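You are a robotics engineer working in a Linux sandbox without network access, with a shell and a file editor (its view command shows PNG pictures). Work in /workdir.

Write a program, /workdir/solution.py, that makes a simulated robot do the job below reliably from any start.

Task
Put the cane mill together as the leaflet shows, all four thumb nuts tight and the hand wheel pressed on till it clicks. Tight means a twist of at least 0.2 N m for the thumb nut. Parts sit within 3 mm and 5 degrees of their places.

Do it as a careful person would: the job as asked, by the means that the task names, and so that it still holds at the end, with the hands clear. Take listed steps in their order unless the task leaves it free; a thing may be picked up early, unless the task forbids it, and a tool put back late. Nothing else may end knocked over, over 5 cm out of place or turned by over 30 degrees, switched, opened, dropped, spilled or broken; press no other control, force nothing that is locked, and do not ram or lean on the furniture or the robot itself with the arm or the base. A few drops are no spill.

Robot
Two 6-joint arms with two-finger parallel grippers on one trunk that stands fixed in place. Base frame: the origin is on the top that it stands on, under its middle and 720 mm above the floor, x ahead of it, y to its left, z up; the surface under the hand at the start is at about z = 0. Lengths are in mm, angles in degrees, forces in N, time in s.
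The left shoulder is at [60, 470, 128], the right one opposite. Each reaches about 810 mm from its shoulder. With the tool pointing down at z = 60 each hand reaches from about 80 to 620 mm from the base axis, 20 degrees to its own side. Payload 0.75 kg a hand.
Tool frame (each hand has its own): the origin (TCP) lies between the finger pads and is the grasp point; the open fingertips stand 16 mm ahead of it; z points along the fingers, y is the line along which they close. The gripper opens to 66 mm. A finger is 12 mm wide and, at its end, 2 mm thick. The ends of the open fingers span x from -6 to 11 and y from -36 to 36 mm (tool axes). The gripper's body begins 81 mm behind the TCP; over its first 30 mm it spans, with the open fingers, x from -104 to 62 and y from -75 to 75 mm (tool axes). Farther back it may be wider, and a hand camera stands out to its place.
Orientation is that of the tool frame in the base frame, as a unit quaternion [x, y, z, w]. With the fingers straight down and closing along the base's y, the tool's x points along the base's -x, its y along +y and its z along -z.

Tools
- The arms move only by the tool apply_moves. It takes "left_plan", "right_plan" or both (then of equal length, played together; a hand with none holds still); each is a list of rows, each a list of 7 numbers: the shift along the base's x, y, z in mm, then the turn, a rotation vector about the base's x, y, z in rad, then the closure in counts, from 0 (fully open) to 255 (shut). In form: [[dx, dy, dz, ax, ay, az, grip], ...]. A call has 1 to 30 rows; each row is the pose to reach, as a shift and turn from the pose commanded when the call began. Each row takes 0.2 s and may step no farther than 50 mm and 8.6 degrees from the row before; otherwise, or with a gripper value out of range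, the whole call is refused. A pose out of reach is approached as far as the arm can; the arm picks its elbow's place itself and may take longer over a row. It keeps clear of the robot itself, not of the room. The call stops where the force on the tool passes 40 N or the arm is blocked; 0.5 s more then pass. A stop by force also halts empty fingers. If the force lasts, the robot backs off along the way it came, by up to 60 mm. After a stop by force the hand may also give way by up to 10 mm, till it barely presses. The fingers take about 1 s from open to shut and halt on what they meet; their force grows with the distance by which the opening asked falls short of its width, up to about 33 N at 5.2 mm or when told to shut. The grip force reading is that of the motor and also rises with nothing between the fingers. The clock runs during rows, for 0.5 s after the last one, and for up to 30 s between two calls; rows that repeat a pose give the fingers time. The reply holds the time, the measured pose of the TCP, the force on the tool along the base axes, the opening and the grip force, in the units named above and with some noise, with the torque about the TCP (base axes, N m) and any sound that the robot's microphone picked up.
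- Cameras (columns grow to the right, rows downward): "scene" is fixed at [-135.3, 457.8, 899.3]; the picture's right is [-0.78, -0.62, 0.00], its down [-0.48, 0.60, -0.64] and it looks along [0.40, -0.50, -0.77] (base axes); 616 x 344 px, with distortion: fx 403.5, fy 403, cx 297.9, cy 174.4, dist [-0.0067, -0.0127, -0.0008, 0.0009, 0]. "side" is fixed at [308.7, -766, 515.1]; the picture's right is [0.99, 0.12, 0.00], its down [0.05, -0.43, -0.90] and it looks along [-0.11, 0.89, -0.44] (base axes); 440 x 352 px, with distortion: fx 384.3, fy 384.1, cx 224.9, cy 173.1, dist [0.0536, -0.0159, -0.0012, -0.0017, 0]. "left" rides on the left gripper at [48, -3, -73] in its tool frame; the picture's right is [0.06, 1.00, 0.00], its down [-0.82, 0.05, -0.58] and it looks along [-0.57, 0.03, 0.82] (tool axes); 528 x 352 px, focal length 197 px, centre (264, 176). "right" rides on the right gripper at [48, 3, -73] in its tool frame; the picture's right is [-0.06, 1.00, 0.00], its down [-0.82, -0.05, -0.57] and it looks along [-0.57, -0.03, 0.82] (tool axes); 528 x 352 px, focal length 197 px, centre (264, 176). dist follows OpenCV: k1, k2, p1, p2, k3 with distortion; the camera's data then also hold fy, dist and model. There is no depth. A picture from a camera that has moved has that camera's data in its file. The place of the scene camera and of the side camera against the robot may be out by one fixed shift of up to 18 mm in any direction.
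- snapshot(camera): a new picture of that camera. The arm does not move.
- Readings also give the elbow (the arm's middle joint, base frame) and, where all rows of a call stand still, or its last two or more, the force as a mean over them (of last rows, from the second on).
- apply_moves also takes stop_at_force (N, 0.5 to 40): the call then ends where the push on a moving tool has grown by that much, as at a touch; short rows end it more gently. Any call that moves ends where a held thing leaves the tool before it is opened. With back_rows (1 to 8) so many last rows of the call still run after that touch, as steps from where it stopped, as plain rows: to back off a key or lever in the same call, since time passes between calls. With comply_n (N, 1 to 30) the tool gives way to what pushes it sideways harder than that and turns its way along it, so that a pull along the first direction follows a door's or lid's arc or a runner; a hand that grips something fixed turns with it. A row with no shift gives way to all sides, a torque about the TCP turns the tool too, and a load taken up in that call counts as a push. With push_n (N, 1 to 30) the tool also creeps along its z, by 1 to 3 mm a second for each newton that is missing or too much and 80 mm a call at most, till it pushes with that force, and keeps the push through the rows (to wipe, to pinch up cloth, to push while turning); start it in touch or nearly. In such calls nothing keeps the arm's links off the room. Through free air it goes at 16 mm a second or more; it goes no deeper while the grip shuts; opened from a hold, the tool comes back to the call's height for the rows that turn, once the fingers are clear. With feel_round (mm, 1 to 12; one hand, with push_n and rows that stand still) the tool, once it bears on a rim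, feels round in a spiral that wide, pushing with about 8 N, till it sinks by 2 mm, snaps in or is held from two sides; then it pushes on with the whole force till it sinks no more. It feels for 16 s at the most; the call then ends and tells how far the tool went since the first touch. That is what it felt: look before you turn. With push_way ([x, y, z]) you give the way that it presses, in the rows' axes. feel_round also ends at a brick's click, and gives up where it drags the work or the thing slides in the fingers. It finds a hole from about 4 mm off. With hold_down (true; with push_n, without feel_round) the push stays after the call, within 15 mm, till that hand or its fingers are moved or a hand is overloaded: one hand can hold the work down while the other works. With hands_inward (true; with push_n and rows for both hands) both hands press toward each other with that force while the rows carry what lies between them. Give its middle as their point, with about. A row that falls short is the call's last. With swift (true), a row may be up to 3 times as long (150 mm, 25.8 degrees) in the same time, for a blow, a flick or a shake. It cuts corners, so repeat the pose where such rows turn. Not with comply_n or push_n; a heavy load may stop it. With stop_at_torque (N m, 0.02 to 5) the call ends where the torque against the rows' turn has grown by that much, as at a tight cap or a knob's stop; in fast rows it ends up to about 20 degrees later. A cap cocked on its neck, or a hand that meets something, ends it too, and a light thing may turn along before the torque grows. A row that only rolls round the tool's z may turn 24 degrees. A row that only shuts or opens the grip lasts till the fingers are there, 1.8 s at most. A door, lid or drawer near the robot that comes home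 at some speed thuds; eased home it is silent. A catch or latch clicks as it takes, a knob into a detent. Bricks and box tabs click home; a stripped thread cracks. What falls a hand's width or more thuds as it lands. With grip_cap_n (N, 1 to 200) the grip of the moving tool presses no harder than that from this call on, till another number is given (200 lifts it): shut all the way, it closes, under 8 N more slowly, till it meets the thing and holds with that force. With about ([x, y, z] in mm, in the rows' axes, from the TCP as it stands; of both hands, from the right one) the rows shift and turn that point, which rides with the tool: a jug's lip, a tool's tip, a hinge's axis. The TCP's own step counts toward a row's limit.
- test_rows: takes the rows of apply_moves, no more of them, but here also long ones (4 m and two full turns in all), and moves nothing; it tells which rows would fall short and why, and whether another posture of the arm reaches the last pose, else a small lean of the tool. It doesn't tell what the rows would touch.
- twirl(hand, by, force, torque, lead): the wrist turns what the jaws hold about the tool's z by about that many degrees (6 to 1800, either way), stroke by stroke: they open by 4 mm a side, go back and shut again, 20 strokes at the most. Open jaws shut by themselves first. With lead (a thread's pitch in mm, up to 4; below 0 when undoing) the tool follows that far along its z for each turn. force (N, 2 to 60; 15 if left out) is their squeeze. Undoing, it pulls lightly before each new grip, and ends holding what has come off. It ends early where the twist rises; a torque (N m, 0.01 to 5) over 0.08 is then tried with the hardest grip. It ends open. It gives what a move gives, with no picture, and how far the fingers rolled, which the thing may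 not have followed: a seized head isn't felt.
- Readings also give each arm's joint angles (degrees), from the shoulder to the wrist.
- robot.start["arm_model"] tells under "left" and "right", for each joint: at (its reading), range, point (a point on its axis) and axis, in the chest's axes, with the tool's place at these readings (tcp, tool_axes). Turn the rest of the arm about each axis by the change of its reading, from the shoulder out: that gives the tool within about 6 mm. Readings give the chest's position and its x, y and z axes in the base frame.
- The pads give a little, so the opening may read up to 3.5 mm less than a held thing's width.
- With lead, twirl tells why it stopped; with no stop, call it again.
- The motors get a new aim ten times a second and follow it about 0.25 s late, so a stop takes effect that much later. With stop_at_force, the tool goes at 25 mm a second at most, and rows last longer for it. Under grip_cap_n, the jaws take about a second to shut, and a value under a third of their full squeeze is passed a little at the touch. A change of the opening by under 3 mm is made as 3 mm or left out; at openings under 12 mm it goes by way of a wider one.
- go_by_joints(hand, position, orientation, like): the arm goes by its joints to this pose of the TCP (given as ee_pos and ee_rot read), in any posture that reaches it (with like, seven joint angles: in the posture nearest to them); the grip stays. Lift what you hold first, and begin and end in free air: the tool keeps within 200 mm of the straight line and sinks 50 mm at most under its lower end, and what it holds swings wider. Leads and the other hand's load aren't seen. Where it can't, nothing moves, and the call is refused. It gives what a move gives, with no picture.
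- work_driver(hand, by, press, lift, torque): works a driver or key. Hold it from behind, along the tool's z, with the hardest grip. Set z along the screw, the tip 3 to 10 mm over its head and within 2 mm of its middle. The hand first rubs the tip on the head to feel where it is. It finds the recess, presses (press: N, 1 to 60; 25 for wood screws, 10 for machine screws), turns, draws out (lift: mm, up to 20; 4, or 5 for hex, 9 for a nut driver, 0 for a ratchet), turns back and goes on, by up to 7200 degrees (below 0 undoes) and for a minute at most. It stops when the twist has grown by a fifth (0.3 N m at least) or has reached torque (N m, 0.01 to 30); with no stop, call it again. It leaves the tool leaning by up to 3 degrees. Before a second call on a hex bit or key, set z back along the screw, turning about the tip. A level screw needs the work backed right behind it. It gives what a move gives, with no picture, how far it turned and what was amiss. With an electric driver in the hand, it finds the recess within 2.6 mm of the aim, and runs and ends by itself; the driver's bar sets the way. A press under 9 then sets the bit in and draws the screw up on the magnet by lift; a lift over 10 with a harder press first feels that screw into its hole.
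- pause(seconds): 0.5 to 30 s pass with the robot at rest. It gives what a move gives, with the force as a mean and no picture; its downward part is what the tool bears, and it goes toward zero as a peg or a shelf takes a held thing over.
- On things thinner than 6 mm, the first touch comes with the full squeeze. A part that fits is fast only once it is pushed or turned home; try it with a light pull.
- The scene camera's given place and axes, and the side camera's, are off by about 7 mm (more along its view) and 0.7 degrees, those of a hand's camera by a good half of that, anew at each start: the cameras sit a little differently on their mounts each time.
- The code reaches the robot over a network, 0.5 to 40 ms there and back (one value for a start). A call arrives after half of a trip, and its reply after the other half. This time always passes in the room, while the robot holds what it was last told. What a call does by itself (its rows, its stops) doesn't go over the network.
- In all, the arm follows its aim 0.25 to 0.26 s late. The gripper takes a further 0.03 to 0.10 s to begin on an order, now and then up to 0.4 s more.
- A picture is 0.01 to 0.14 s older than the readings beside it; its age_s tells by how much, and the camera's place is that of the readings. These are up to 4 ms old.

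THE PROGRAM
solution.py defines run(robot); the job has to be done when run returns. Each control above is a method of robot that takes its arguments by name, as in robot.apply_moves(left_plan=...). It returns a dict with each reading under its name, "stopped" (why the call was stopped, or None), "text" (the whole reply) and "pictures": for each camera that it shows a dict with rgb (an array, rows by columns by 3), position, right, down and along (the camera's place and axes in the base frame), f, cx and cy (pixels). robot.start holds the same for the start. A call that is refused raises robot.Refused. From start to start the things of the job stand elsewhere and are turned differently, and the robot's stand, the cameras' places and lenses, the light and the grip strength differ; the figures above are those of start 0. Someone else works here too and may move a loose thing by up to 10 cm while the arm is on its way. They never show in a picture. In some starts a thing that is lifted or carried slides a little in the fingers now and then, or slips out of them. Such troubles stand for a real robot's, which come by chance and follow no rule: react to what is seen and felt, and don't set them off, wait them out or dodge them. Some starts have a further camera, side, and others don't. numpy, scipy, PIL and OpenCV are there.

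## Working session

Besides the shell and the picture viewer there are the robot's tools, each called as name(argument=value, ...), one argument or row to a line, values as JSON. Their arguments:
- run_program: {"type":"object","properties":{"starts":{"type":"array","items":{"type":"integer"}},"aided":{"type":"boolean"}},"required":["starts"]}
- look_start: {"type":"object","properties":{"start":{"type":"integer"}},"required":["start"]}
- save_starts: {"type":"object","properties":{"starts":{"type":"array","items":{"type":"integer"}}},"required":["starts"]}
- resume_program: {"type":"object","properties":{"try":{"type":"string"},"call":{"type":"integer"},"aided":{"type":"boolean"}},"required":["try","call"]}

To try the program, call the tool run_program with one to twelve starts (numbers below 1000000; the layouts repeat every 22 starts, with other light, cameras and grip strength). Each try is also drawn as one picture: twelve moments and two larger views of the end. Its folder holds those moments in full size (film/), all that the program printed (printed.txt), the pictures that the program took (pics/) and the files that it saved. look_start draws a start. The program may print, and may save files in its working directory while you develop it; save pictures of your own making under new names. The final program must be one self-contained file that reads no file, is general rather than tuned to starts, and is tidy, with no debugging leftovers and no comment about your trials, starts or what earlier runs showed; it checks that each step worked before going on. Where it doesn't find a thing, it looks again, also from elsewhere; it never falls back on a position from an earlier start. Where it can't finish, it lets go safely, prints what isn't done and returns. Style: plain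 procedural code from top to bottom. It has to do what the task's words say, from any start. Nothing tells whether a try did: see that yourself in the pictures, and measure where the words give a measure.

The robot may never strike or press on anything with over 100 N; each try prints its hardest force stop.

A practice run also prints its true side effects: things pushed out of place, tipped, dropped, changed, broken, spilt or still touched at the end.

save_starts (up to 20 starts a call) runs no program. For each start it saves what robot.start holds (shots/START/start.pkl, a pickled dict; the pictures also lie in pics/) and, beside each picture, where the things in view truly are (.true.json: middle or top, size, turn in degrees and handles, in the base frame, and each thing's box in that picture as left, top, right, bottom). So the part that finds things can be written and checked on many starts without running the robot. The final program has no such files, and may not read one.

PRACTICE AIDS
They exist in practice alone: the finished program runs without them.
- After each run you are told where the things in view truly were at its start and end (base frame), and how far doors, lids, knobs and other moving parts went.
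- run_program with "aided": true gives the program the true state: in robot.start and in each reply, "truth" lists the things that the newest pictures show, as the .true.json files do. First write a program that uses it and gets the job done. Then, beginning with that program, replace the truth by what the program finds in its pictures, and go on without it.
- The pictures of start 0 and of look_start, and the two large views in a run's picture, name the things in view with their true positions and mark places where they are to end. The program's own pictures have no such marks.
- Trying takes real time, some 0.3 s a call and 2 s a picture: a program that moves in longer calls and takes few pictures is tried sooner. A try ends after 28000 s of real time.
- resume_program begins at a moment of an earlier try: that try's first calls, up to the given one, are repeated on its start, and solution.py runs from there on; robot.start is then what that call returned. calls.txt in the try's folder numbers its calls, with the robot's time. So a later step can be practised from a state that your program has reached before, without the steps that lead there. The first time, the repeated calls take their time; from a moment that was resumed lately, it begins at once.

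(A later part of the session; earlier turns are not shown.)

```bash
cd /workdir; cat src/e_vision.py src/f_look.py
```

```text
# ---------------------------------------------------------------- matching shapes with pictures

def make_view(arm, picture):
    rgb = np.asarray(picture["rgb"])
    lab = cv2.cvtColor(cv2.GaussianBlur(rgb.astype("f4"), (0, 0), 0.6) / 255, cv2.COLOR_RGB2Lab)
    weighted = lab * np.float32([1.0, 1.3, 1.3])
    view = SimpleNamespace(arm=arm, joints=joints_now(arm), at=where(arm) @ arm.mount,
                           focal=picture["f"], size=np.array(rgb.shape[1::-1]),
                           centre=np.array([picture["cx"], picture["cy"]]) - 0.5, rgb=rgb,
                           dx=cv2.Scharr(weighted, -1, 1, 0, scale=1 / 32),
                           dy=cv2.Scharr(weighted, -1, 0, 1, scale=1 / 32),
                           colours=colour_maps(lab), fingers=np.zeros(rgb.shape[:2], bool))
    view.edge_maps = edge_maps(view)
    return view


def colour_maps(lab):
    """For each material, how much each pixel looks like it. The wood in the picture sets the scale."""
    light = lab[..., 0]
    red, yellow = lab[..., 1] / (light + 16), lab[..., 2] / (light + 16)
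    wood = yellow[(yellow > 0.15) & (yellow < 0.45) & (red > -0.05) & (red < 0.2) & (light > 40)]
    yellow = yellow / (np.median(wood) if len(wood) > 500 else 0.28)
    grey, glare = abs(red) < 0.09, 0.5 * (light > 96)
    maps = {"green": red < -0.17, "red": red > 0.27, "brass": np.maximum((yellow > 1.5) & (abs(red) < 0.25), glare),
            "steel": grey & (yellow < 0.5) & (light > 22), "nylon": grey & (yellow < 0.75) & (light > 45)}
    return {colour: values.astype("f2") for colour, values in maps.items()}


def silhouette(view, pieces, at):
    """The pixels that these convex pieces cover, and a few more around them."""
    mask = np.zeros(view.size[::-1], "u1")
    for points in pieces:
        points = place(at, points[place(inverse(view.at) @ at, points)[:, 2] > 4])
        if len(points):
            cv2.fillConvexPoly(mask, cv2.convexHull(project(view, points).round().astype("i4")), 1)
    return cv2.dilate(mask, np.ones((7, 7))) > 0


def edge_maps(view):
    """For eight directions, how near each pixel is to an edge across that direction."""
    maps = []
    for angle in np.arange(8) * np.pi / 8:
        cos, sin = np.float32(np.cos(angle)), np.float32(np.sin(angle))
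        across = np.linalg.norm(cos * view.dx + sin * view.dy, axis=2)
        along = np.linalg.norm(cos * view.dy - sin * view.dx, axis=2)
        edge = np.maximum(across - 1.5 * along, 0) ** 2
        edge = cv2.GaussianBlur(cv2.dilate(edge / (edge + 9), np.ones((3, 3))), (0, 0), 1.6)
        maps.append(edge - 0.7 * cv2.blur(edge, (31, 31)))
    return np.array(maps, "f2")


def project(view, points):
    seen = place(inverse(view.at), points)
    return seen[..., :2] / np.maximum(seen[..., 2:], 1) * view.focal + view.centre


def pixel_of(view, pixels):
    """Row and column indices for pixels, kept within the picture."""
    pixels = np.clip(pixels, 0, view.size - 1).round().astype(int)
    return pixels[..., 1], pixels[..., 0]


def edge_score(view, pixels, normals):
    """For each set of pixels, how well it lies on edges with these normals."""
    directions = np.round(np.arctan2(normals[:, 1], normals[:, 0]) * 8 / np.pi).astype(int) % 8
    return view.edge_maps[(directions, *pixel_of(view, pixels))].mean(axis=-1, dtype="f4")


def in_sight(view, points, blinds):
    """Which points are in the picture and behind neither the fingers nor one of the (shape, pose) blinds."""
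    pixels = project(view, points)
    free = ((pixels > 3) & (pixels < view.size - 4)).all(axis=1) & ~view.fingers[pixel_of(view, pixels)]
    free &= (points - view.at[:3, 3]) @ view.at[:3, 2] > 15
    for shape, at in blinds:
        if free.any():
            free[free] = ~shadowed(shape, at, view.at[:3, 3], points[free])
    return free


def edges_in_sight(view, shape, at, blinds):
    """The shape's visible edge points, in its own axes, and their edges' normals in the picture."""
    points, tangents, radii = shape.edges[:, :3], shape.edges[:, 3:6], shape.edges[:, 6:]
    sight = place(inverse(at), view.at[:3, 3]) - points
    square = sight - tangents * (sight * tangents).sum(axis=1, keepdims=True)
    sine = np.minimum(abs(radii) / (np.linalg.norm(square, axis=1, keepdims=True) + 1e-9), 1)
    points = points + radii * np.sqrt(1 - sine ** 2) * np.cross(tangents, unit(square)) + abs(radii) * sine * unit(square)
    keep = in_sight(view, place(at, points), [(shape, at)] + blinds) & (abs((unit(sight) * tangents).sum(axis=1)) < 0.96)
    keep[keep] = ~shadowed(shape, at, view.at[:3, 3], place(at, points[keep] + 9 * unit(sight[keep])), 0.4)
    run = unit(project(view, place(at, points[keep] + tangents[keep])) - project(view, place(at, points[keep])))
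    return points[keep], run[:, ::-1] * [-1, 1]


def slopes(view, at, points, normals):
    """How far each point moves along its normal in the picture, for a step of the pose."""
    seen = place(inverse(view.at) @ at, points)
    pull = np.column_stack([normals, -(normals * seen[:, :2]).sum(axis=1) / seen[:, 2]]) * view.focal / seen[:, 2:]
    pull = pull @ view.at[:3, :3].T
    return np.hstack([pull, np.cross(points @ at[:3, :3].T, pull)])


def edges_across(view, pixels, normals, reach):
    """Offsets and strengths of the picture's edges along each normal."""
    offsets, runs = np.arange(-reach, reach + 0.1, 0.5), normals[:, ::-1] * [1, -1]
    spots = (pixels[:, None] + offsets[:, None] * normals[:, None]).astype("f4")
    dx, dy = [sum(cv2.remap(image, spots + np.float32(side * runs[:, None]), None, cv2.INTER_LINEAR)
                  for side in (-1, 0, 1)) / 3 for image in (view.dx, view.dy)]
    across = np.linalg.norm(dx * normals[:, None, :1] + dy * normals[:, None, 1:], axis=2)
    along = np.linalg.norm(dx * runs[:, None, :1] + dy * runs[:, None, 1:], axis=2)
    before, here, after = across[:, :-2], across[:, 1:-1], across[:, 2:]
    peak = (here > before) & (here >= after) & (along[:, 1:-1] < 0.6 * here)
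    offsets = offsets[1:-1] + peak * 0.25 * (before - after) / np.minimum(before - 2 * here + after, -1e-6)
    return offsets, peak * here ** 2 / (here ** 2 + 2.0 ** 2) * (1 + here / 40)


def refine(view, shape, at, blinds, expected, covariance, blur):
    """Draws the shape onto the nearest edges, from a blur of that many pixels down to a sharp match."""
    prior = np.linalg.inv(covariance)
    for width in (blur, 1.0):
        points, normals = edges_in_sight(view, shape, at, blinds)
        if len(points) < 10:
            return SimpleNamespace(at=at, count=0, quality=0.0, merit=0.0)
        pixels = project(view, place(at, points))
        offsets, strengths = edges_across(view, pixels, normals, np.ceil(2.5 * width))
        for sigma in np.geomspace(width, max(0.7, width / 3), 7):
            misses = offsets - ((project(view, place(at, points)) - pixels) * normals).sum(axis=1, keepdims=True)
            shares = strengths * np.exp(-0.5 * (misses / sigma) ** 2)
            support = shares.sum(axis=1)
            misses, trust = (shares * misses).sum(axis=1) / (support + 1e-9), support / (support + 0.25)
            slope = slopes(view, at, points, normals)
            weighted = slope.T * trust / max(sigma, 0.7) ** 2 * 40 / (40 + 0.3 * len(points))
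            weight, pull = weighted @ slope, weighted @ misses
            at = nudge(at, np.linalg.solve(weight + prior, 1.4 * pull + prior @ gap(at, expected)))
    strayed = gap(expected, at)
    unbiased = nudge(at, np.linalg.solve(weight + 1e-3 * prior, prior @ strayed))
    return SimpleNamespace(at=at, unbiased=unbiased, weight=weight, count=len(points), quality=trust.mean(),
                           merit=(trust - 0.3).sum() - 0.3 * strayed @ prior @ strayed)


def match_shape(view, shape, expected, covariance, blinds):
    """The best match of a shape that is near the expected pose, as near as the covariance tells."""
    points, normals = edges_in_sight(view, shape, expected, blinds)
    if len(points) < 10:
        return SimpleNamespace(at=expected, count=0, quality=0.0, merit=0.0)
    slope = slopes(view, expected, points, normals)
    doubt = np.sqrt(((slope @ covariance) * slope).sum(axis=1).mean())
    starts = [expected]
    if doubt > 1.5:
        some = slice(None, None, 1 + len(points) // 200)
        steps = world.chance.multivariate_normal(np.zeros(6), 1.5 * covariance, int(min(40 * doubt ** 2, 4000)))
        moved = (points[some] @ expected[:3, :3].T) @ turn(steps[:, 3:]).transpose(0, 2, 1)
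        pixels = project(view, moved + (expected[:3, 3] + steps[:, :3])[:, None])
        scores = edge_score(view, pixels, normals[some])
        for _ in range(2 if doubt < 4 else 5):
            best = scores.argmax()
            starts.append(nudge(expected, steps[best]))
            scores[np.linalg.norm(pixels - pixels[best], axis=2).mean(axis=1) < 3] = -1
    blur = np.clip(doubt, 1.2, 3.0)
    return max((refine(view, shape, at, blinds, expected, covariance, blur) for at in starts), key=lambda m: m.merit)
# ---------------------------------------------------------------- looking and searching

RESTS = {kind: [np.eye(4)] for kind in COLOURS}
RESTS["short roller"] = RESTS["long roller"] = [spin(X, -90)]
YAWS = {"nut": [0], "wheel": range(0, 360, 12), "short roller": range(0, 360, 6), "long roller": range(0, 360, 6)}


def blinds_for(node, arm):
    """All that may hide the node from the arm's camera, as (shape, pose) pairs."""
    others = [other for other in world.arms.values() if other is not arm]
    return ([(thing.shape, where(thing)) for thing in world.things if thing is not node and thing is not world.board]
            + [(gripper_shape(round(other.opening)), where(other)) for other in others])


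def colour_share(view, kind, at, blinds):
    """How much of what shows of a thing at that pose has the thing's colour."""
    points = place(at, SHAPES[kind].core)
    points = points[in_sight(view, points, blinds)]
    if kind not in COLOURS or len(points) < 5:
        return 1.0
    return view.colours[COLOURS[kind]][pixel_of(view, project(view, points))].mean(dtype="f4")


def match_known(view, arm, node, shape, blinds):
    effect = sway_seen(arm, node)
    return match_shape(view, shape, where(node), effect @ world.covariance @ effect.T + spread(0.3, 0.1), blinds)


def sight(view, arm, thing):
    """The match of a thing in the view; its seen is None where too little shows to tell."""
    blinds = blinds_for(thing, arm)
    match = match_known(view, arm, thing, thing.shape, blinds)
    match.seen = None
    if match.count >= min(18 if thing.parent is arm else 40, 0.35 * len(thing.shape.edges)):
        coloured = thing.parent is arm or colour_share(view, thing.kind, match.at, blinds) > 0.25
        match.seen = bool(match.quality > (0.64 if not coloured else 0.36 if "roller" in thing.kind else 0.48))
    return match


def sight_shifted(view, arm, thing):
    """As sight, for a thing that may have slid a little; what is known of it is loosened only if that helps."""
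    match, before = sight(view, arm, thing), (thing.local, world.covariance.copy())
    if match.seen is not None and match.quality < 0.62:
        if thing.parent is arm:
            square_in_grip(thing, 6.0, 12.0)
        else:
            loosen(thing, resting_doubt(thing.kind, 7, 5))
        wider = sight(view, arm, thing)
        if wider.seen and wider.quality > match.quality + 0.07:
            return wider
        thing.local, world.covariance = before
    return match


def look(arm, *watched):
    """Takes a picture and brings the places of all things in it up to date.

    The frame, what is held and the watched things are also sought round their places.
    Afterwards each thing's seen is True, False if it isn't where it should be, or None if it can't be told.
    """
    view = make_view(arm, world.robot.snapshot(camera=arm.hand)["pictures"][arm.hand])
    if arm.opening > 60:
        match = match_known(view, arm, arm, finger_outline(arm.opening), [])
        if match.quality > 0.55:
            fuse(arm, arm, match)
    view.at = where(arm) @ arm.mount
    fingers = finger_solids(arm.opening, -1) + finger_solids(arm.opening, 1)
    view.fingers = silhouette(view, [points for _, points in fingers], where(arm))
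    for thing in world.things:
        thing.seen = None
        if thing.kind not in ("frame", "board") and apart(view.at, where(thing))[0] > 380:
            continue
        if thing.parent is arm:
            square_in_grip(thing, 2.0, 3.0)
        may_slide = thing.parent is arm or any(thing is other for other in (world.frame, *watched))
        match = thing.match = (sight_shifted if may_slide else sight)(view, arm, thing)
        thing.seen = match.seen
        if thing.seen:
            match.weight *= 0.08 if "roller" in thing.kind else 1.0
            fuse(arm, thing, match)
            view.at = where(arm) @ arm.mount
    world.views = world.views[-11:] + [view]
    return view


def floor_under(points):
    """The height of the table, the board or the frame's base under each point."""
    heights = np.zeros(len(points)) if world.board else np.full(len(points), BOARD_TOP)
    for thing, top in ((world.board, BOARD_TOP), (world.frame, BOARD_TOP + BASE_TOP)):
        if thing:
            heights[(abs(place(inverse(where(thing)), points)[:, :2]) < thing.shape.high[:2]).all(axis=1)] = top
    return heights


def painted(views, maps, points):
    """The mean of the views' maps where they show the points."""
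    total, weights = 0.0, 1e-6
    for view, values in zip(views, maps):
        pixels = project(view, points)
        index = pixel_of(view, pixels)
        weight = ((pixels > 0) & (pixels < view.size - 1)).all(axis=-1) & ~view.fingers[index]
        weight = weight / ((points - view.at[:3, 3]) ** 2).sum(axis=-1)
        total, weights = total + weight * values[index], weights + weight
    return total / weights


def best_views(views, shape, at, blinds):
    """The views that show a shape at that pose, the nearest and most complete first."""
    shown = [in_sight(view, place(at, shape.core), blinds).mean() for view in views]
    order = np.argsort([-share ** 2 / apart(view.at, at)[0] for share, view in zip(shown, views)])
    return [views[index] for index in order if shown[index] > 0.3]


def colour_patches(kind, views, maps):
    """Patches of floor, as arrays of spots, over which the views show the colour of this kind."""
    grid = np.stack(np.meshgrid(np.arange(30, 420, 3.0), np.arange(-420, 420, 3.0), [0.0]), axis=-1)[:, :, 0]
    spots, radius = grid.reshape(-1, 3), SHAPES[kind].radius
    spots[:, 2] = floor_under(spots)
    blobs = painted(views, maps, grid + 15 * Z)
    for foot, size in ((SHOULDER["left"], 135), (SHOULDER["right"], 135), (np.zeros(3), 60)):
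        blobs[np.linalg.norm((grid - foot)[..., :2], axis=-1) < size] = 0
    blobs = cv2.GaussianBlur(blobs, (0, 0), min(radius / 9, 8)).ravel()
    least, patches = max(0.08, 0.3 * blobs.max()), []
    while blobs.max() > least and len(patches) < 6:
        distances = np.linalg.norm((spots - spots[blobs.argmax()])[:, :2], axis=1)
        patches.append(spots[distances < 0.45 * radius + 10])
        blobs[distances < 0.6 * radius + 10] = 0
    return patches


def likely_poses(kind, views, known, blinds):
    """Resting poses at which a thing of this kind would cover its colour and lie on edges, the best first."""
    shape, colour = SHAPES[kind], COLOURS[kind]
    maps = [view.colours[colour].copy() for view in views]
    for (view, values), thing in itertools.product(zip(views, maps), known):
        if COLOURS.get(thing.kind) == colour or {COLOURS.get(thing.kind), colour} == {"steel", "nylon"}:
            values[silhouette(view, thing.shape.pieces, where(thing))] = 0
    found = []
    for spots, rest in itertools.product(colour_patches(kind, views, maps), RESTS[kind]):
        middle, lying = np.median(spots, axis=0), shift(0, 0, -place(rest, shape.skin)[:, 2].min()) @ rest
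        near = best_views(views, shape, pose(middle) @ lying, blinds)[:2]
        for yaw in YAWS.get(kind, range(-90, 90, 6)) if near else ():
            at, scores = spin(Z, yaw) @ lying, 0.0
            for view in near:
                points, normals = edges_in_sight(view, shape, pose(middle) @ at, [])
                some = slice(None, None, 1 + len(points) // 90)
                if len(points) >= 10:
                    pixels = project(view, spots[:, None] + place(at, points[some]))
                    scores = scores + edge_score(view, pixels, normals[some]) / len(near)
            top = np.argsort(-scores * np.ones(len(spots)))[:8]
            shares = painted(views, maps, spots[top, None] + place(at, shape.core)).mean(axis=1)
            found += [(np.broadcast_to(scores, len(spots))[index] * min(share, 0.5), pose(spots[index]) @ at)
                      for index, share in zip(top, shares) if share > 0.2]
    chosen = []
    for _, at in sorted(found, key=lambda pair: -pair[0])[:300]:
        if all(np.linalg.norm(place(at, shape.core) - place(other, shape.core), axis=1).mean() > 9 for other in chosen):
            chosen.append(at)
    return chosen[:6]


def search(kind, views, known, doubt=spread([3, 3, 2], [1, 1, 5])):
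    """The best place for a thing of this kind that none of the known things takes, or None."""
    shape, blinds = SHAPES[kind], [(thing.shape, where(thing)) for thing in known if thing.kind != "board"]
    best = None
    for at in likely_poses(kind, views, known, blinds):
        covariance, matches = doubt, []
        for view in best_views(views, shape, at, blinds)[:3]:
            match = match_shape(view, shape, at, covariance + spread(1.0, 0.3), blinds)
            if match.count:
                matches.append(match)
                at, covariance = match.at, np.linalg.inv(np.linalg.inv(covariance) + 0.05 * match.weight)
        if matches and all(room_between((shape, shift(0, 0, 3) @ at), blind, 0.0) > -1.9 for blind in blinds):
            quality = np.average([match.quality for match in matches], weights=[match.count for match in matches])
            if quality > (0.42 if "roller" in kind else 0.52) and (best is None or quality > best.quality):
                best = SimpleNamespace(at=at, quality=quality, match=matches[0])
    return best


def settled(kind, at):
    """The pose laid flat, in the nearest way that this kind of thing rests."""
    ups = [rest[2, :3] for rest in RESTS[kind]]
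    up = Z - at[2, 2] * at[:3, 2] if "roller" in kind else at[:3, :3] @ max(ups, key=lambda up: up @ at[2, :3])
    at = nudge(at, np.r_[0, 0, 0, np.cross(unit(up), Z)])
    if "roller" not in kind:
        at[2, 3] += floor_under(at[None, :3, 3])[0] - place(at, SHAPES[kind].skin)[:, 2].min()
    return at


def resting_doubt(kind, mm, degrees):
    return spread([mm, mm, 1.5], [1.0, 1.0, degrees]) if "roller" in kind else spread([mm, mm, 0.2], [0.1, 0.1, degrees])
```

```bash
cd /workdir; cat src/h_plan.py src/i_find.py dev/hooks.py dev/mk.sh dev/tr.py dev/rep.py dev/see.py; python3 dev/rep.py 034
```

```text
# ---------------------------------------------------------------- choosing grips

ABOVE = 50.0


def grips_at(points, facings, leans, width, pinch=PINCH):
    """Tool poses in a part's axes that pinch it at the points; the first point and no lean cost least."""
    return [SimpleNamespace(at=pose(point) @ facing @ spin(Y, lean) @ inverse(pose(pinch)), width=width,
                            cost=(lean / 22) ** 2 + np.linalg.norm(np.subtract(point, points[0])) / 25)
            for point, facing, lean in itertools.product(points, facings, leans)]


def from_above(every, first=0):
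    return [spin(Z, yaw) @ DOWN for yaw in range(first, 360, every)]


def along_bar(z):
    return [(x, 0, z) for x in (0, -10, 10, -20, 20)]


LEANS = range(-32, 33, 8)
ROLLER_GRIPS = grips_at([(0, 0, z) for z in (5, -3, 12, -11)], [spin(Z, yaw) @ spin(Y, 90) @ spin(Z, flip)
                        for yaw in range(0, 360, 9) for flip in (0, 180)], (-20, -10, -5, 0, 5, 10, 20), 37.8)
GRIPS = {
    "pan": [grip for x, y in itertools.product((-57.3, 57.3), (0, -9, 9))
            for grip in grips_at([(x, y, 17.5)], from_above(180, 90), (-5, 0, 5), 1.5)],
    "short roller": ROLLER_GRIPS,
    "long roller": ROLLER_GRIPS,
    "block": grips_at(along_bar(31), from_above(180), LEANS, 16),
    "saddle": grips_at(along_bar(16), from_above(180), LEANS, 16),
    "cover": grips_at([(0, 0, 12.5)], from_above(30), LEANS, 16.7),
    "nut": grips_at([(0, 0, 10.5)], from_above(20), LEANS, 25.7),
    "wheel": grips_at([(0, 0, 19)], from_above(18), (0,), 27.8),
}


def strain_along(arm, tools, away):
    """The strain of reaching each of the tool poses from that far away."""
    tilt = np.degrees(np.arccos(np.clip(-tools[..., 2, 2], -1, 1))) if away[2] > 1 else 0
    return sum(strain(arm.hand, joints_at(arm, at)) for at in (tools, pose(away) @ tools)) / 2 + (tilt / 30) ** 2


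def clearances(arm, tool, away, opening, others):
    """How close the arm comes to each of the others on that way to a pose, up to 12 mm."""
    return np.min([rooms(arm_bodies(arm, joints_at(arm, pose(share * away) @ tool), opening), others, 12)
                   for share in (0, 0.2, 0.5, 1)], axis=0)


def crowding(arm, tool, away, opening, others):
    """A cost for small clearances; infinite if the arm would touch."""
    free = clearances(arm, tool, away, opening, others)
    return np.inf if free.min() < 1 else ((12 - free) ** 2).sum() / 30


def carry_costs(starts, goals, grips, away):
    """The cost of each hand, grip, start and goal, before obstacles are counted."""
    holds = np.array([grip.at for grip in grips])[:, None]
    return np.array([strain_along(arm, np.array(starts) @ holds, ABOVE * Z)[:, :, None]
                     + strain_along(arm, np.array(goals) @ holds, away)[:, None]
                     for arm in world.arms.values()]) + np.array([grip.cost for grip in grips])[:, None, None]


def plan_carry(thing, start, goals, grips, away):
    """The best hand, grip and goal for taking the thing from start to a goal, or None."""
    costs, others = carry_costs([start], goals, grips, away)[:, :, 0], obstacles(but=thing)
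    best, lifting = None, {}
    for index in np.argsort(costs, axis=None)[:150]:
        hand, which, goal = np.unravel_index(index, costs.shape)
        arm, grip, cost = world.arms[HANDS[hand]], grips[which], costs[hand, which, goal]
        if cost >= (best.cost - 0.3 if best else np.inf):
            break
        if (hand, which) not in lifting:
            lifting[hand, which] = crowding(arm, start @ grip.at, ABOVE * Z, grip.width + 20,
                                            others + [(thing.shape, start)])
        cost += lifting[hand, which]
        if cost < (best.cost if best else np.inf):
            cost += crowding(arm, goals[goal] @ grip.at, away, grip.width + 6, others)
        if cost < (best.cost if best else np.inf):
            best = SimpleNamespace(arm=arm, grip=grip, goal=goals[goal], cost=cost)
    return best


def plan_stopover(thing, goals, grips, away):
    """A plan for putting the thing down on the board at a spot from which it can go to a goal, or None."""
    board, others = where(world.board), obstacles(but=thing)
    lying = spin(Z, 0) @ RESTS[thing.kind][0]
    lying[2, 3] = -place(lying, thing.shape.skin)[:, 2].min()
    yaws = [0] if thing.kind == "nut" else range(0, 180, 45)
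    spots = [board @ shift(x, y, 0) @ spin(Z, yaw) @ lying
             for x in range(-90, 91, 20) for y in range(-240, 241, 20) for yaw in yaws]
    spots = [spot for spot in spots if abs((inverse(board) @ spot)[1, 3]) > 100 or (inverse(board) @ spot)[0, 3] < -30]
    spots = [spot for spot in spots if rooms([(thing.shape, shift(0, 0, 8) @ spot)], others, 7.5).min() > 7]
    costs = (carry_costs([where(thing)], spots, GRIPS[thing.kind], ABOVE * Z).min(axis=(0, 1, 2))
             + carry_costs(spots, goals, grips, away).min(axis=(0, 1, 3))
             + [apart(spot, where(thing))[0] / 400 for spot in spots])
    best = None
    for index in np.argsort(costs)[:25]:
        if costs[index] >= (best.cost - 1 if best else np.inf):
            break
        first = plan_carry(thing, where(thing), [spots[index]], GRIPS[thing.kind], ABOVE * Z)
        second = first and plan_carry(thing, spots[index], goals, grips, away)
        if second and (best is None or first.cost + second.cost < best.cost):
            best, first.cost = first, first.cost + second.cost
    return best
# ---------------------------------------------------------------- finding the parts

KIT = ("wheel", "cover", "saddle", "saddle", "nut", "nut", "nut", "nut", "pan", "short roller", "short roller",
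       "block", "block")
VIEWPOINTS = ((200, 170, 230, -65, 10), (290, 170, 210, -120, 5), (230, 270, 140, -85, 0),
              (185, 240, 150, 0, -14), (210, 190, 150, 80, -5), (190, 90, 225, -15, -14))


def viewpoint(arm, x, y, z, yaw, pitch):
    side = SIDE[arm.hand]
    return shift(x, side * y, z) @ spin(Z, side * yaw) @ spin(Y, -pitch) @ DOWN


def find_frame(arm, view):
    found = search("frame", [view], [], spread([8, 8, 10], [3, 3, 7]))
    if found:
        world.frame = add_thing("frame", settled("frame", found.at), resting_doubt("frame", 30, 10))
        fuse(arm, world.frame, found.match)
        world.board = add_thing("board", where(world.frame) @ shift(-45, 0, 0), spread([8, 8, 0.05], [0.02, 0.02, 1.5]))


def look_around(scatter):
    """Each hand looks over its half of the board, from the viewpoints or scattered about them."""
    for arm in world.arms.values():
        use(arm)
        set_opening(arm, 66)
        for spot in VIEWPOINTS:
            tool = viewpoint(arm, *(spot + scatter * world.chance.uniform([-25, -10, 0, -30, -5], [10, 40, 25, 30, 5])))
            if np.isfinite(strain(arm.hand, joints_at(arm, tool)) + crowding(arm, tool, Z, 66, obstacles(arm))):
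                travel(arm, tool)
                view = look(arm)
                if world.frame is None:
                    find_frame(arm, view)


def look_over(point, count):
    """Looks down at a point from that many sides."""
    tools = np.array([grip.at for height in (130, 180, 230)
                      for grip in grips_at([point], from_above(30), (-15, 0, 15), 66, (0, 0, height))])
    arms, others = list(world.arms.values()), obstacles()
    costs = np.array([strain_along(arm, tools, 10 * Z) for arm in arms]) + tools[:, 2, 3] / 50
    while count and np.isfinite(costs.min()):
        hand, index = np.unravel_index(costs.argmin(), costs.shape)
        costs[hand, index] = np.inf
        if crowding(arms[hand], tools[index], 10 * Z, 66, others) == 0:
            use(arms[hand])
            travel(arms[hand], tools[index])
            set_opening(arms[hand], 66)
            look(arms[hand])
            costs += 3 * np.maximum(tools[:, :3, 0] @ tools[index, :3, 0], 0) + 2 * (np.arange(2) != hand)[:, None]
            count -= 1


def fresh(views):
    """The views, with their places worked out from what is now known of the arms."""
    for view in views:
        view.at = true_chain(view.arm, view.joints)[0] @ view.arm.mount
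    return views


def locate(kind):
    """The resting pose of a thing of this kind that isn't known yet. Looks again until it shows."""
    for scatter in (0.5, 1, 1, None):
        found = search(kind, fresh(world.views), world.things)
        if found:
            return settled(kind, found.at)
        need(scatter, f"the {kind} is nowhere to be seen")
        look_around(scatter)


def find_again(thing):
    point = where(thing)[:3, 3] * [1, 1, 0] + BOARD_TOP * Z
    gone = [other for other in world.things if other is thing or other.parent is thing]
    world.things, world.views = [other for other in world.things if all(other is not one for one in gone)], []
    look_over(point, 2)
    thing.parent, thing.local, thing.lost = None, locate(thing.kind), False
    forget(thing.slot, resting_doubt(thing.kind, 3, 3))
    world.things = gone + world.things if thing is world.frame else world.things + gone


def survey():
    for scatter in (0, 1, 1):
        if world.frame is None:
            look_around(scatter)
    need(world.frame, "the frame is nowhere to be seen")
    for kind in KIT:
        add_thing(kind, locate(kind), resting_doubt(kind, 2, 2))
    rollers = [thing for thing in world.things if thing.kind == "short roller"]
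    steel = [view.colours["steel"] for view in world.views]
    longer = max(rollers, key=lambda roller: painted(
        world.views, steel, place(where(roller), np.outer(range(-76, -55, 2), Z))).mean())
    longer.kind, longer.shape = "long roller", SHAPES["long roller"]
    for roller in rollers:
        world.fixtures.append((CRADLE, pose([*where(roller)[:2, 3], BOARD_TOP], where(world.board)[:3, :3])))
import pickle as _pickle, time as _time, sys as _sys, os as _os
np.set_printoptions(precision=1, suppress=True, linewidth=200)
_N=[0]; _T0=_time.time(); _OUT=open('trace.txt','w'); _LOOKS=open('looks.pkl','wb')
import builtins as _b
def _say(*a): _b.print(f'{_N[0]:4d} {_time.time()-_T0:4.0f}s',*a,file=_OUT,flush=True)
def _rel(t):
    T=inverse(where(world.frame))@where(t)
    if t.kind in('nut','wheel') or 'roller' in t.kind: return f'{T[:3,3]} ax{np.degrees(T[:3,2])}'
    return f'{T[:3,3]} t{np.degrees(T[:2,2])} y{(np.degrees(np.arctan2(T[1,0],T[0,0]))+90)%180-90:.1f}'
def _held():
    return ' '.join(f'{t.kind[:2]}{_rel(t)}' for t in world.things if is_arm(t.parent))
class _Log:
    def __init__(s,robot): s._r=robot; s.start=robot.start; s.Refused=robot.Refused
    def __getattr__(s,name):
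        def call(**kw):
            r=getattr(s._r,name)(**kw)
            if name!='test_rows': _N[0]+=1
            s.last=r; return r
        return call
_KEYS=('clock','left','right','chest','stops so far')
_take=take_readings; _cur=[None]
def take_readings(r):
    _take(r); name,kw=_cur[0]; hs=[h for h in HANDS if h+'_plan' in kw or kw.get('hand')==h]
    opts={k:v for k,v in kw.items() if not k.endswith('_plan') and k not in('push_way','position','like','orientation','hand')}
    notes=[l for l in r['text'].split('\n') if not l.startswith(_KEYS) and l!=r['stopped']]
    st=(r['stopped'] or '').split(';')[0].replace('the force on the tool changed by as much as was asked','TOUCH').replace('the torque grew by the amount asked','grew').replace(' (the readings are from after the stop)','').replace('stopped in ','')
    for h in hs or HANDS[:1]:
        rows=kw.get(h+'_plan',[[0]*7]); a=world.arms[h]
        _say('   ',name[:5] if name!='apply_moves' else '',h[0],len(rows),np.array(rows[-1][:3],float),'F',np.round(r[h+'_wrist_force']).astype(int),'w',a.opening,' '.join(f'{k[:7]}={v}' for k,v in opts.items()),_held() or where(a)[:3,3],'!' if (st and 'grew' not in st) or notes else '',st,' | '.join(notes))
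_call=call
def call(name,**kw):
    _cur[0]=(name,kw); return _call(name,**kw)
_look=look
def look(arm,*a,**k):
    v=_look(arm,*a,**k)
    _pickle.dump((_N[0],arm.hand,v.at,v.focal,v.centre,[(t.kind,where(t),t.seen) for t in world.things],where(arm),arm.opening,cv2.imencode('.png',v.rgb)[1]),_LOOKS); _LOOKS.flush()
    _say('LOOK',arm.hand[0],' '.join(f"{t.kind[:2]}{'+' if t.seen else '-'}{t.match.quality*100:.0f}{'*' if t.parent is arm else ''}" for t in world.things if t.seen is not None),_held())
    return v
def _wrap(name,show=lambda r,a:''):
    if name not in globals(): return
    f=globals()[name]
    def g(*a,**k):
        t=_time.time(); r=f(*a,**k); _say(name.upper(),f'{_time.time()-t:.1f}s',show(r,a)); return r
    globals()[name]=g
def _plan(p,a): return p and f"{p.arm.hand} cost {p.cost:.1f} grip {p.grip.cost:.1f} z{(p.goal@p.grip.at)[:3,2]*57.3} goal {p.goal[:3,3]}"
_wrap('plan_stopover',_plan)
_wrap('search',lambda r,a:f'{a[0]} '+(f'{r.quality:.2f} {r.at[:3,3]} {r.at[:3,2]}' if r else 'none'))
_wrap('pick_up',lambda r,a:f'{r} {a[0].kind} {_plan(a[1],0)} slip {gap(inverse(a[1].grip.at),a[0].local)*[1,1,1,57.3,57.3,57.3]}')
_wrap('let_go',lambda r,a:f'{a[0].kind} {a[0].seen} {_rel(a[0])} frame {where(world.frame)[:3,3]}')
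_wrap('twist',lambda r,a:'%.2f'%r)
_wrap('plan_strokes',lambda r,a:f'{r[0].hand} {r[1:]}')
_wrap('find_again',lambda r,a:f'{a[0].kind} {where(a[0])[:3,3]} {_rel(a[0])}')
_ALL=[PAN,SHORT_ROLLER,*BLOCKS,LONG_ROLLER,*SADDLES,COVER,*NUTS,WHEEL]; _NJOB=len(JOB)
def _checkpoint():
    keep={k:v for k,v in vars(world).items() if k not in('robot','views','reply')}
    for t in world.things: t.match=None
    _pickle.dump((keep,[{k:v for k,v in vars(s).items() if k in('thing','seat','arm','grip','clicked')} for s in _ALL],_N[0],_NJOB-len(JOB)),open(f'cp{_N[0]}.pkl','wb'))
_carry_out=carry_out
def carry_out(action,step):
    _checkpoint(); _say('STEP',action.__name__,step.name)
    if globals().get('_STOP')==step.name: raise SystemExit
    r=_carry_out(action,step)
    if action.__name__!='fit': _say('DONE',_rel(step.thing))
    return r
_recover=recover
def print(*a):
    _say('TROUBLE' if _sys.exc_info()[1] else 'PRINT',*a)
    if not _sys.exc_info()[1]: _b.print(*a)
_run=run
def run(robot):
    robot=_Log(robot)
    try:
        if globals().get('_RESUME'):
            keep,steps,_N[0],*done=_pickle.load(open(_RESUME,'rb')); vars(world).update(keep); world.robot=robot; world.reply=robot.start
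            for s,t in zip(_ALL,steps): vars(s).update(t if done else {'thing':t})
            del JOB[:done[0] if done else sum(t is not None for t in steps)]
            for t in world.things: t.shape=SHAPES[t.kind]; t.lost=False
            for a in world.arms.values():
                if not hasattr(a,'aimed'): aim_afresh(a)
            assemble()
        else: _run(robot)
        _checkpoint()
    except SystemExit: pass
    except Exception:
        import traceback; e=_sys.exc_info(); _say('ERROR',repr(e[1]),[f'{f.name}:{f.lineno}' for f in traceback.extract_tb(e[2]) if f.name!='g'])
    _say('END')
#!/bin/bash
# usage: mk.sh [checkpoint|-] [stop step]
cd /workdir; : > /tmp/opts.py
[ -n "$1" ] && [ "$1" != - ] && echo "_RESUME='/workdir/runs/$1'" >> /tmp/opts.py
[ -n "$2" ] && echo "_STOP='$2'" >> /tmp/opts.py
python3 dev/build.py dev/hooks.py /tmp/opts.py $3 && python3 -m py_compile solution.py && rm -rf __pycache__
[ "$1" == - ] && python3 dev/smoke.py 2>&1 | tail -4
# tr.py run [from to [level]] : level 0 events, 1 +looks, 2 all
import sys,re
run=sys.argv[1]; a=sys.argv[2:]+[None]*3; lo,hi,lv=int(a[0] or 0),int(a[1] or 99999),int(a[2] or 0)
for l in open(f'/workdir/runs/{run}/trace.txt'):
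    l=l.rstrip(); m=re.match(r' *(\d+) +(\d+)s (.*)',l)
    if m:
        if not lo<=int(m[1])<=hi: continue
        b=m[3]
        if b.startswith('    ') and lv<2 and '!' not in b: continue
        if b.startswith(('LOOK','SEARCH')) and lv<1: continue
        l=m[1]+(' '+m[2]+'s' if b.startswith(('STEP','END')) else '')+' '+b
    elif hi<9999: continue
    print(re.sub(r'\[ ','[',re.sub(r' +',' ',l)).replace('. ',' ').replace('.]',']').replace('-0 ','0 ')[:330])
# rep.py RUNPREFIX... : troubles in short
import sys,re,glob
for pre in sys.argv[1:]:
  for d in sorted(glob.glob(f'/workdir/runs/{pre}*')):
    out=[]; step=''; tw=[]; fr=None; first=True; last=''; wheel=''
    for l in open(d+'/trace.txt'):
        m=re.match(r' *(\d+) +(\d+)s (.*)',l)
        if not m: continue
        n,b=m[1],re.sub(r' +',' ',m[3]).strip()
        if b.startswith('STEP'): step=' '.join(b.split()[1:]).replace('thumb ','').replace('fit ','').replace('fit_wheel hand ','')
        elif b.startswith('PLAN_STROKES'): first=True; tw.append('|')
        elif b.startswith('TWIST'):
            v=float(b.split()[-1])
            if first: fr=v; first=False
            else: tw.append(f'{100*(v-fr):.0f}')
        elif b.startswith(('TROUBLE','ERROR','PRINT','FIND_AGAIN')):
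            t=b.replace('TROUBLE ','').replace(' (the readings are from after the stop)','').replace('the force on the tool passed its limit','LIMIT').replace('stopped in ','')[:150]
            out.append(n if t==last else f'{n} {t}'); last=t
        elif 'heard' in b: out.append(f"{n} {step}:{b.split('heard:')[1][:30]}") if not out or not out[-1].startswith(n+' ') else 0
        elif b.startswith('LET_GO') and ' wheel ' in b: wheel=re.search(r'\[.*?\]',b)[0]
    print(d.split('/')[-1],f'{n} calls {m[2]}s twist',' '.join(tw).replace('| ','|').replace(' |','|'),'wheel',wheel)
    print('   ','; '.join(out))
# see.py run call,call,... [cols] [scale] [crop] : overlay of what was believed after these looks
from lib import *
def looks(run):
    out={}
    with open(f'/workdir/runs/{run}/looks.pkl','rb') as f:
        while True:
            try: r=pickle.load(f); out[r[0]]=r
            except Exception: return out
def pic(run,n,h):
    fs=sorted(glob.glob(f'/workdir/runs/{run}/pics/*_{h}.png'),key=lambda f:abs(int(os.path.basename(f).split('_')[0])-n-1))
    return cv2.imread(fs[0])[:,:,::-1].copy()
def view_of(run,rec):
    n,h,at,f,c,things,tool,opening=rec[:8]; rgb=cv2.imdecode(rec[8],1)
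    lab=cv2.cvtColor(cv2.GaussianBlur(rgb.astype("f4"),(0,0),0.6)/255,cv2.COLOR_RGB2Lab); w=lab*np.float32([1,1.3,1.3])
    v=SimpleNamespace(at=at,focal=f,centre=c,size=np.array(rgb.shape[1::-1]),rgb=rgb,lab=lab,colours=colour_maps(lab),dx=cv2.Scharr(w,-1,1,0,scale=1/32),dy=cv2.Scharr(w,-1,0,1,scale=1/32))
    v.edge_maps=edge_maps(v); v.fingers=silhouette(v,[p for _,p in finger_solids(opening,-1)+finger_solids(opening,1)],tool)
    return v
if __name__=='__main__':
    run=sys.argv[1]; L=looks(run); ims=[]; a=sys.argv[3:]+[None]*4; sc=float(a[1] or 1.5)
    for n in sys.argv[2].split(','):
        plain=n.endswith('p'); n=int(n.rstrip('p')); n=min(L,key=lambda k:abs(k-n)); v=view_of(run,L[n])
        im=draw(v,[] if plain else [(SHAPES[k],T) for k,T,_ in L[n][5]],sc)
        if a[2]: x0,y0,x1,y1=[int(float(t)*sc) for t in a[2].split(',')]; im=im[y0:y1,x0:x1].copy()
        cv2.putText(im,str(n),(4,16),0,0.6,(0,255,255),2); ims.append(im)
    if os.path.exists('/tmp/m.png'): os.remove('/tmp/m.png')
    mont(ims,int(a[0] or 2))
034_start1 1045 calls 1167s twist |30|28|33|21 35|24|21 22|39|44 wheel [ -0.2 -58.1 116.4]
    145 right block: the right hand finds no free path; 461 thumb nut 2: a pose is out of reach; 968 wheel: snap; 968 hand wheel: row 5 (left hand): LIMIT at 40 N; 977 wheel: pop; 997 hand wheel: row 4 (left hand): LIMIT at 40 N; 1026 wheel: snap
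034_start10 118 calls 340s twist  wheel 
    118 ERROR RuntimeError('the block is nowhere to be seen') ['run:1731', 'run:1639', 'survey:1237', 'locate:1217', 'need:351']
034_start3 1080 calls 1300s twist |24|29|33|33|36|30|31|22 20 31 wheel 
    946 wheel: snap; 946 hand wheel: row 5 (left hand): LIMIT at 41 N; 955 hand wheel: the wheel slipped out of the fingers; 1060 hand wheel: the wheel is nowhere to be seen; 1065 hand wheel: no hand can take the wheel; 1070; 1074 hand wheel: a pose is out of reach; 1077; 1080; 1080 ERROR RuntimeError("the hand wheel can't be finished") ['run:1731', 'run:1640', 'assemble:1645', 'carry_out:1712', 'carry_out:1626']
034_start4 1000 calls 1158s twist |13 31|29|30|48|17 31|29|20 31|41 wheel [ -0.3 -58.4 116.6]
    983 wheel: snap
034_start5 966 calls 1167s twist |34|39|31|24|16 30|25|27|42 wheel [ -0.7 -58.3 117.6]
    947 wheel: snap
034_start6 1072 calls 1270s twist |39|31|31|29|33|22 31|29|35 wheel [ -0.3 -57.8 116. ]
    942 hand wheel: row 4 (left hand): LIMIT at 40 N; 971 hand wheel: row 6 (left hand): LIMIT at 40 N; 999 wheel: snap; 999 hand wheel: row 5 (left hand): LIMIT at 40 N; 1007 wheel: pop; 1027; 1055 wheel: snap
034_start7 1129 calls 1286s twist |23|22|43|26|21 24|34|18 41|38 wheel [ 0.4 -60.2 116.6]
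    1017 wheel: snap; 1017 hand wheel: row 5 (left hand): LIMIT at 40 N; 1026 wheel: pop; 1047 wheel: snap; 1047 hand wheel: row 4 (left hand): LIMIT at 42 N; 1055 wheel: pop; 1078 wheel: snap; 1078 hand wheel: row 5 (left hand): LIMIT at 40 N; 1086 wheel: pop; 1110 wheel: snap
034_start9 1249 calls 1340s twist |37|23|47|25|27|36|34|25 wheel 
    64 juice pan: the pan doesn't go down; 107 short roller: the fingers missed the short roller; 120; 133; 146; 159; 395 cover: the cover isn't seen where it should be; 407 FIND_AGAIN 9.6s cover [ 285.1 -214. 12. ] [ 8.6 -200.7 0. ] t[-0. 0.] y-2.1; 578 thumb nut 2: the nut doesn't go on; 1037 hand wheel: a pose is out of reach; 1065 hand wheel: row 6 (left hand): LIMIT at 40 N; 1094 hand wheel: row 4 (left hand): LIMIT at 40 N; 1123; 1161 wheel: snap; 1161 hand wheel: row 5 (left hand): LIMIT at 40 N; 1170 wheel: pop; 1191 hand wheel: row 4 (left hand): LIMIT at 42 N; 1219 hand wheel: row 5 (left hand): LIMIT at 40 N; 1249 hand wheel: row 4 (left hand): LIMIT at 41 N; 1249 ERROR RuntimeError("the hand wheel can't be finished") ['run:1731', 'run:1640', 'assemble:1645', 'carry_out:1712', 'carry_out:1626']
```

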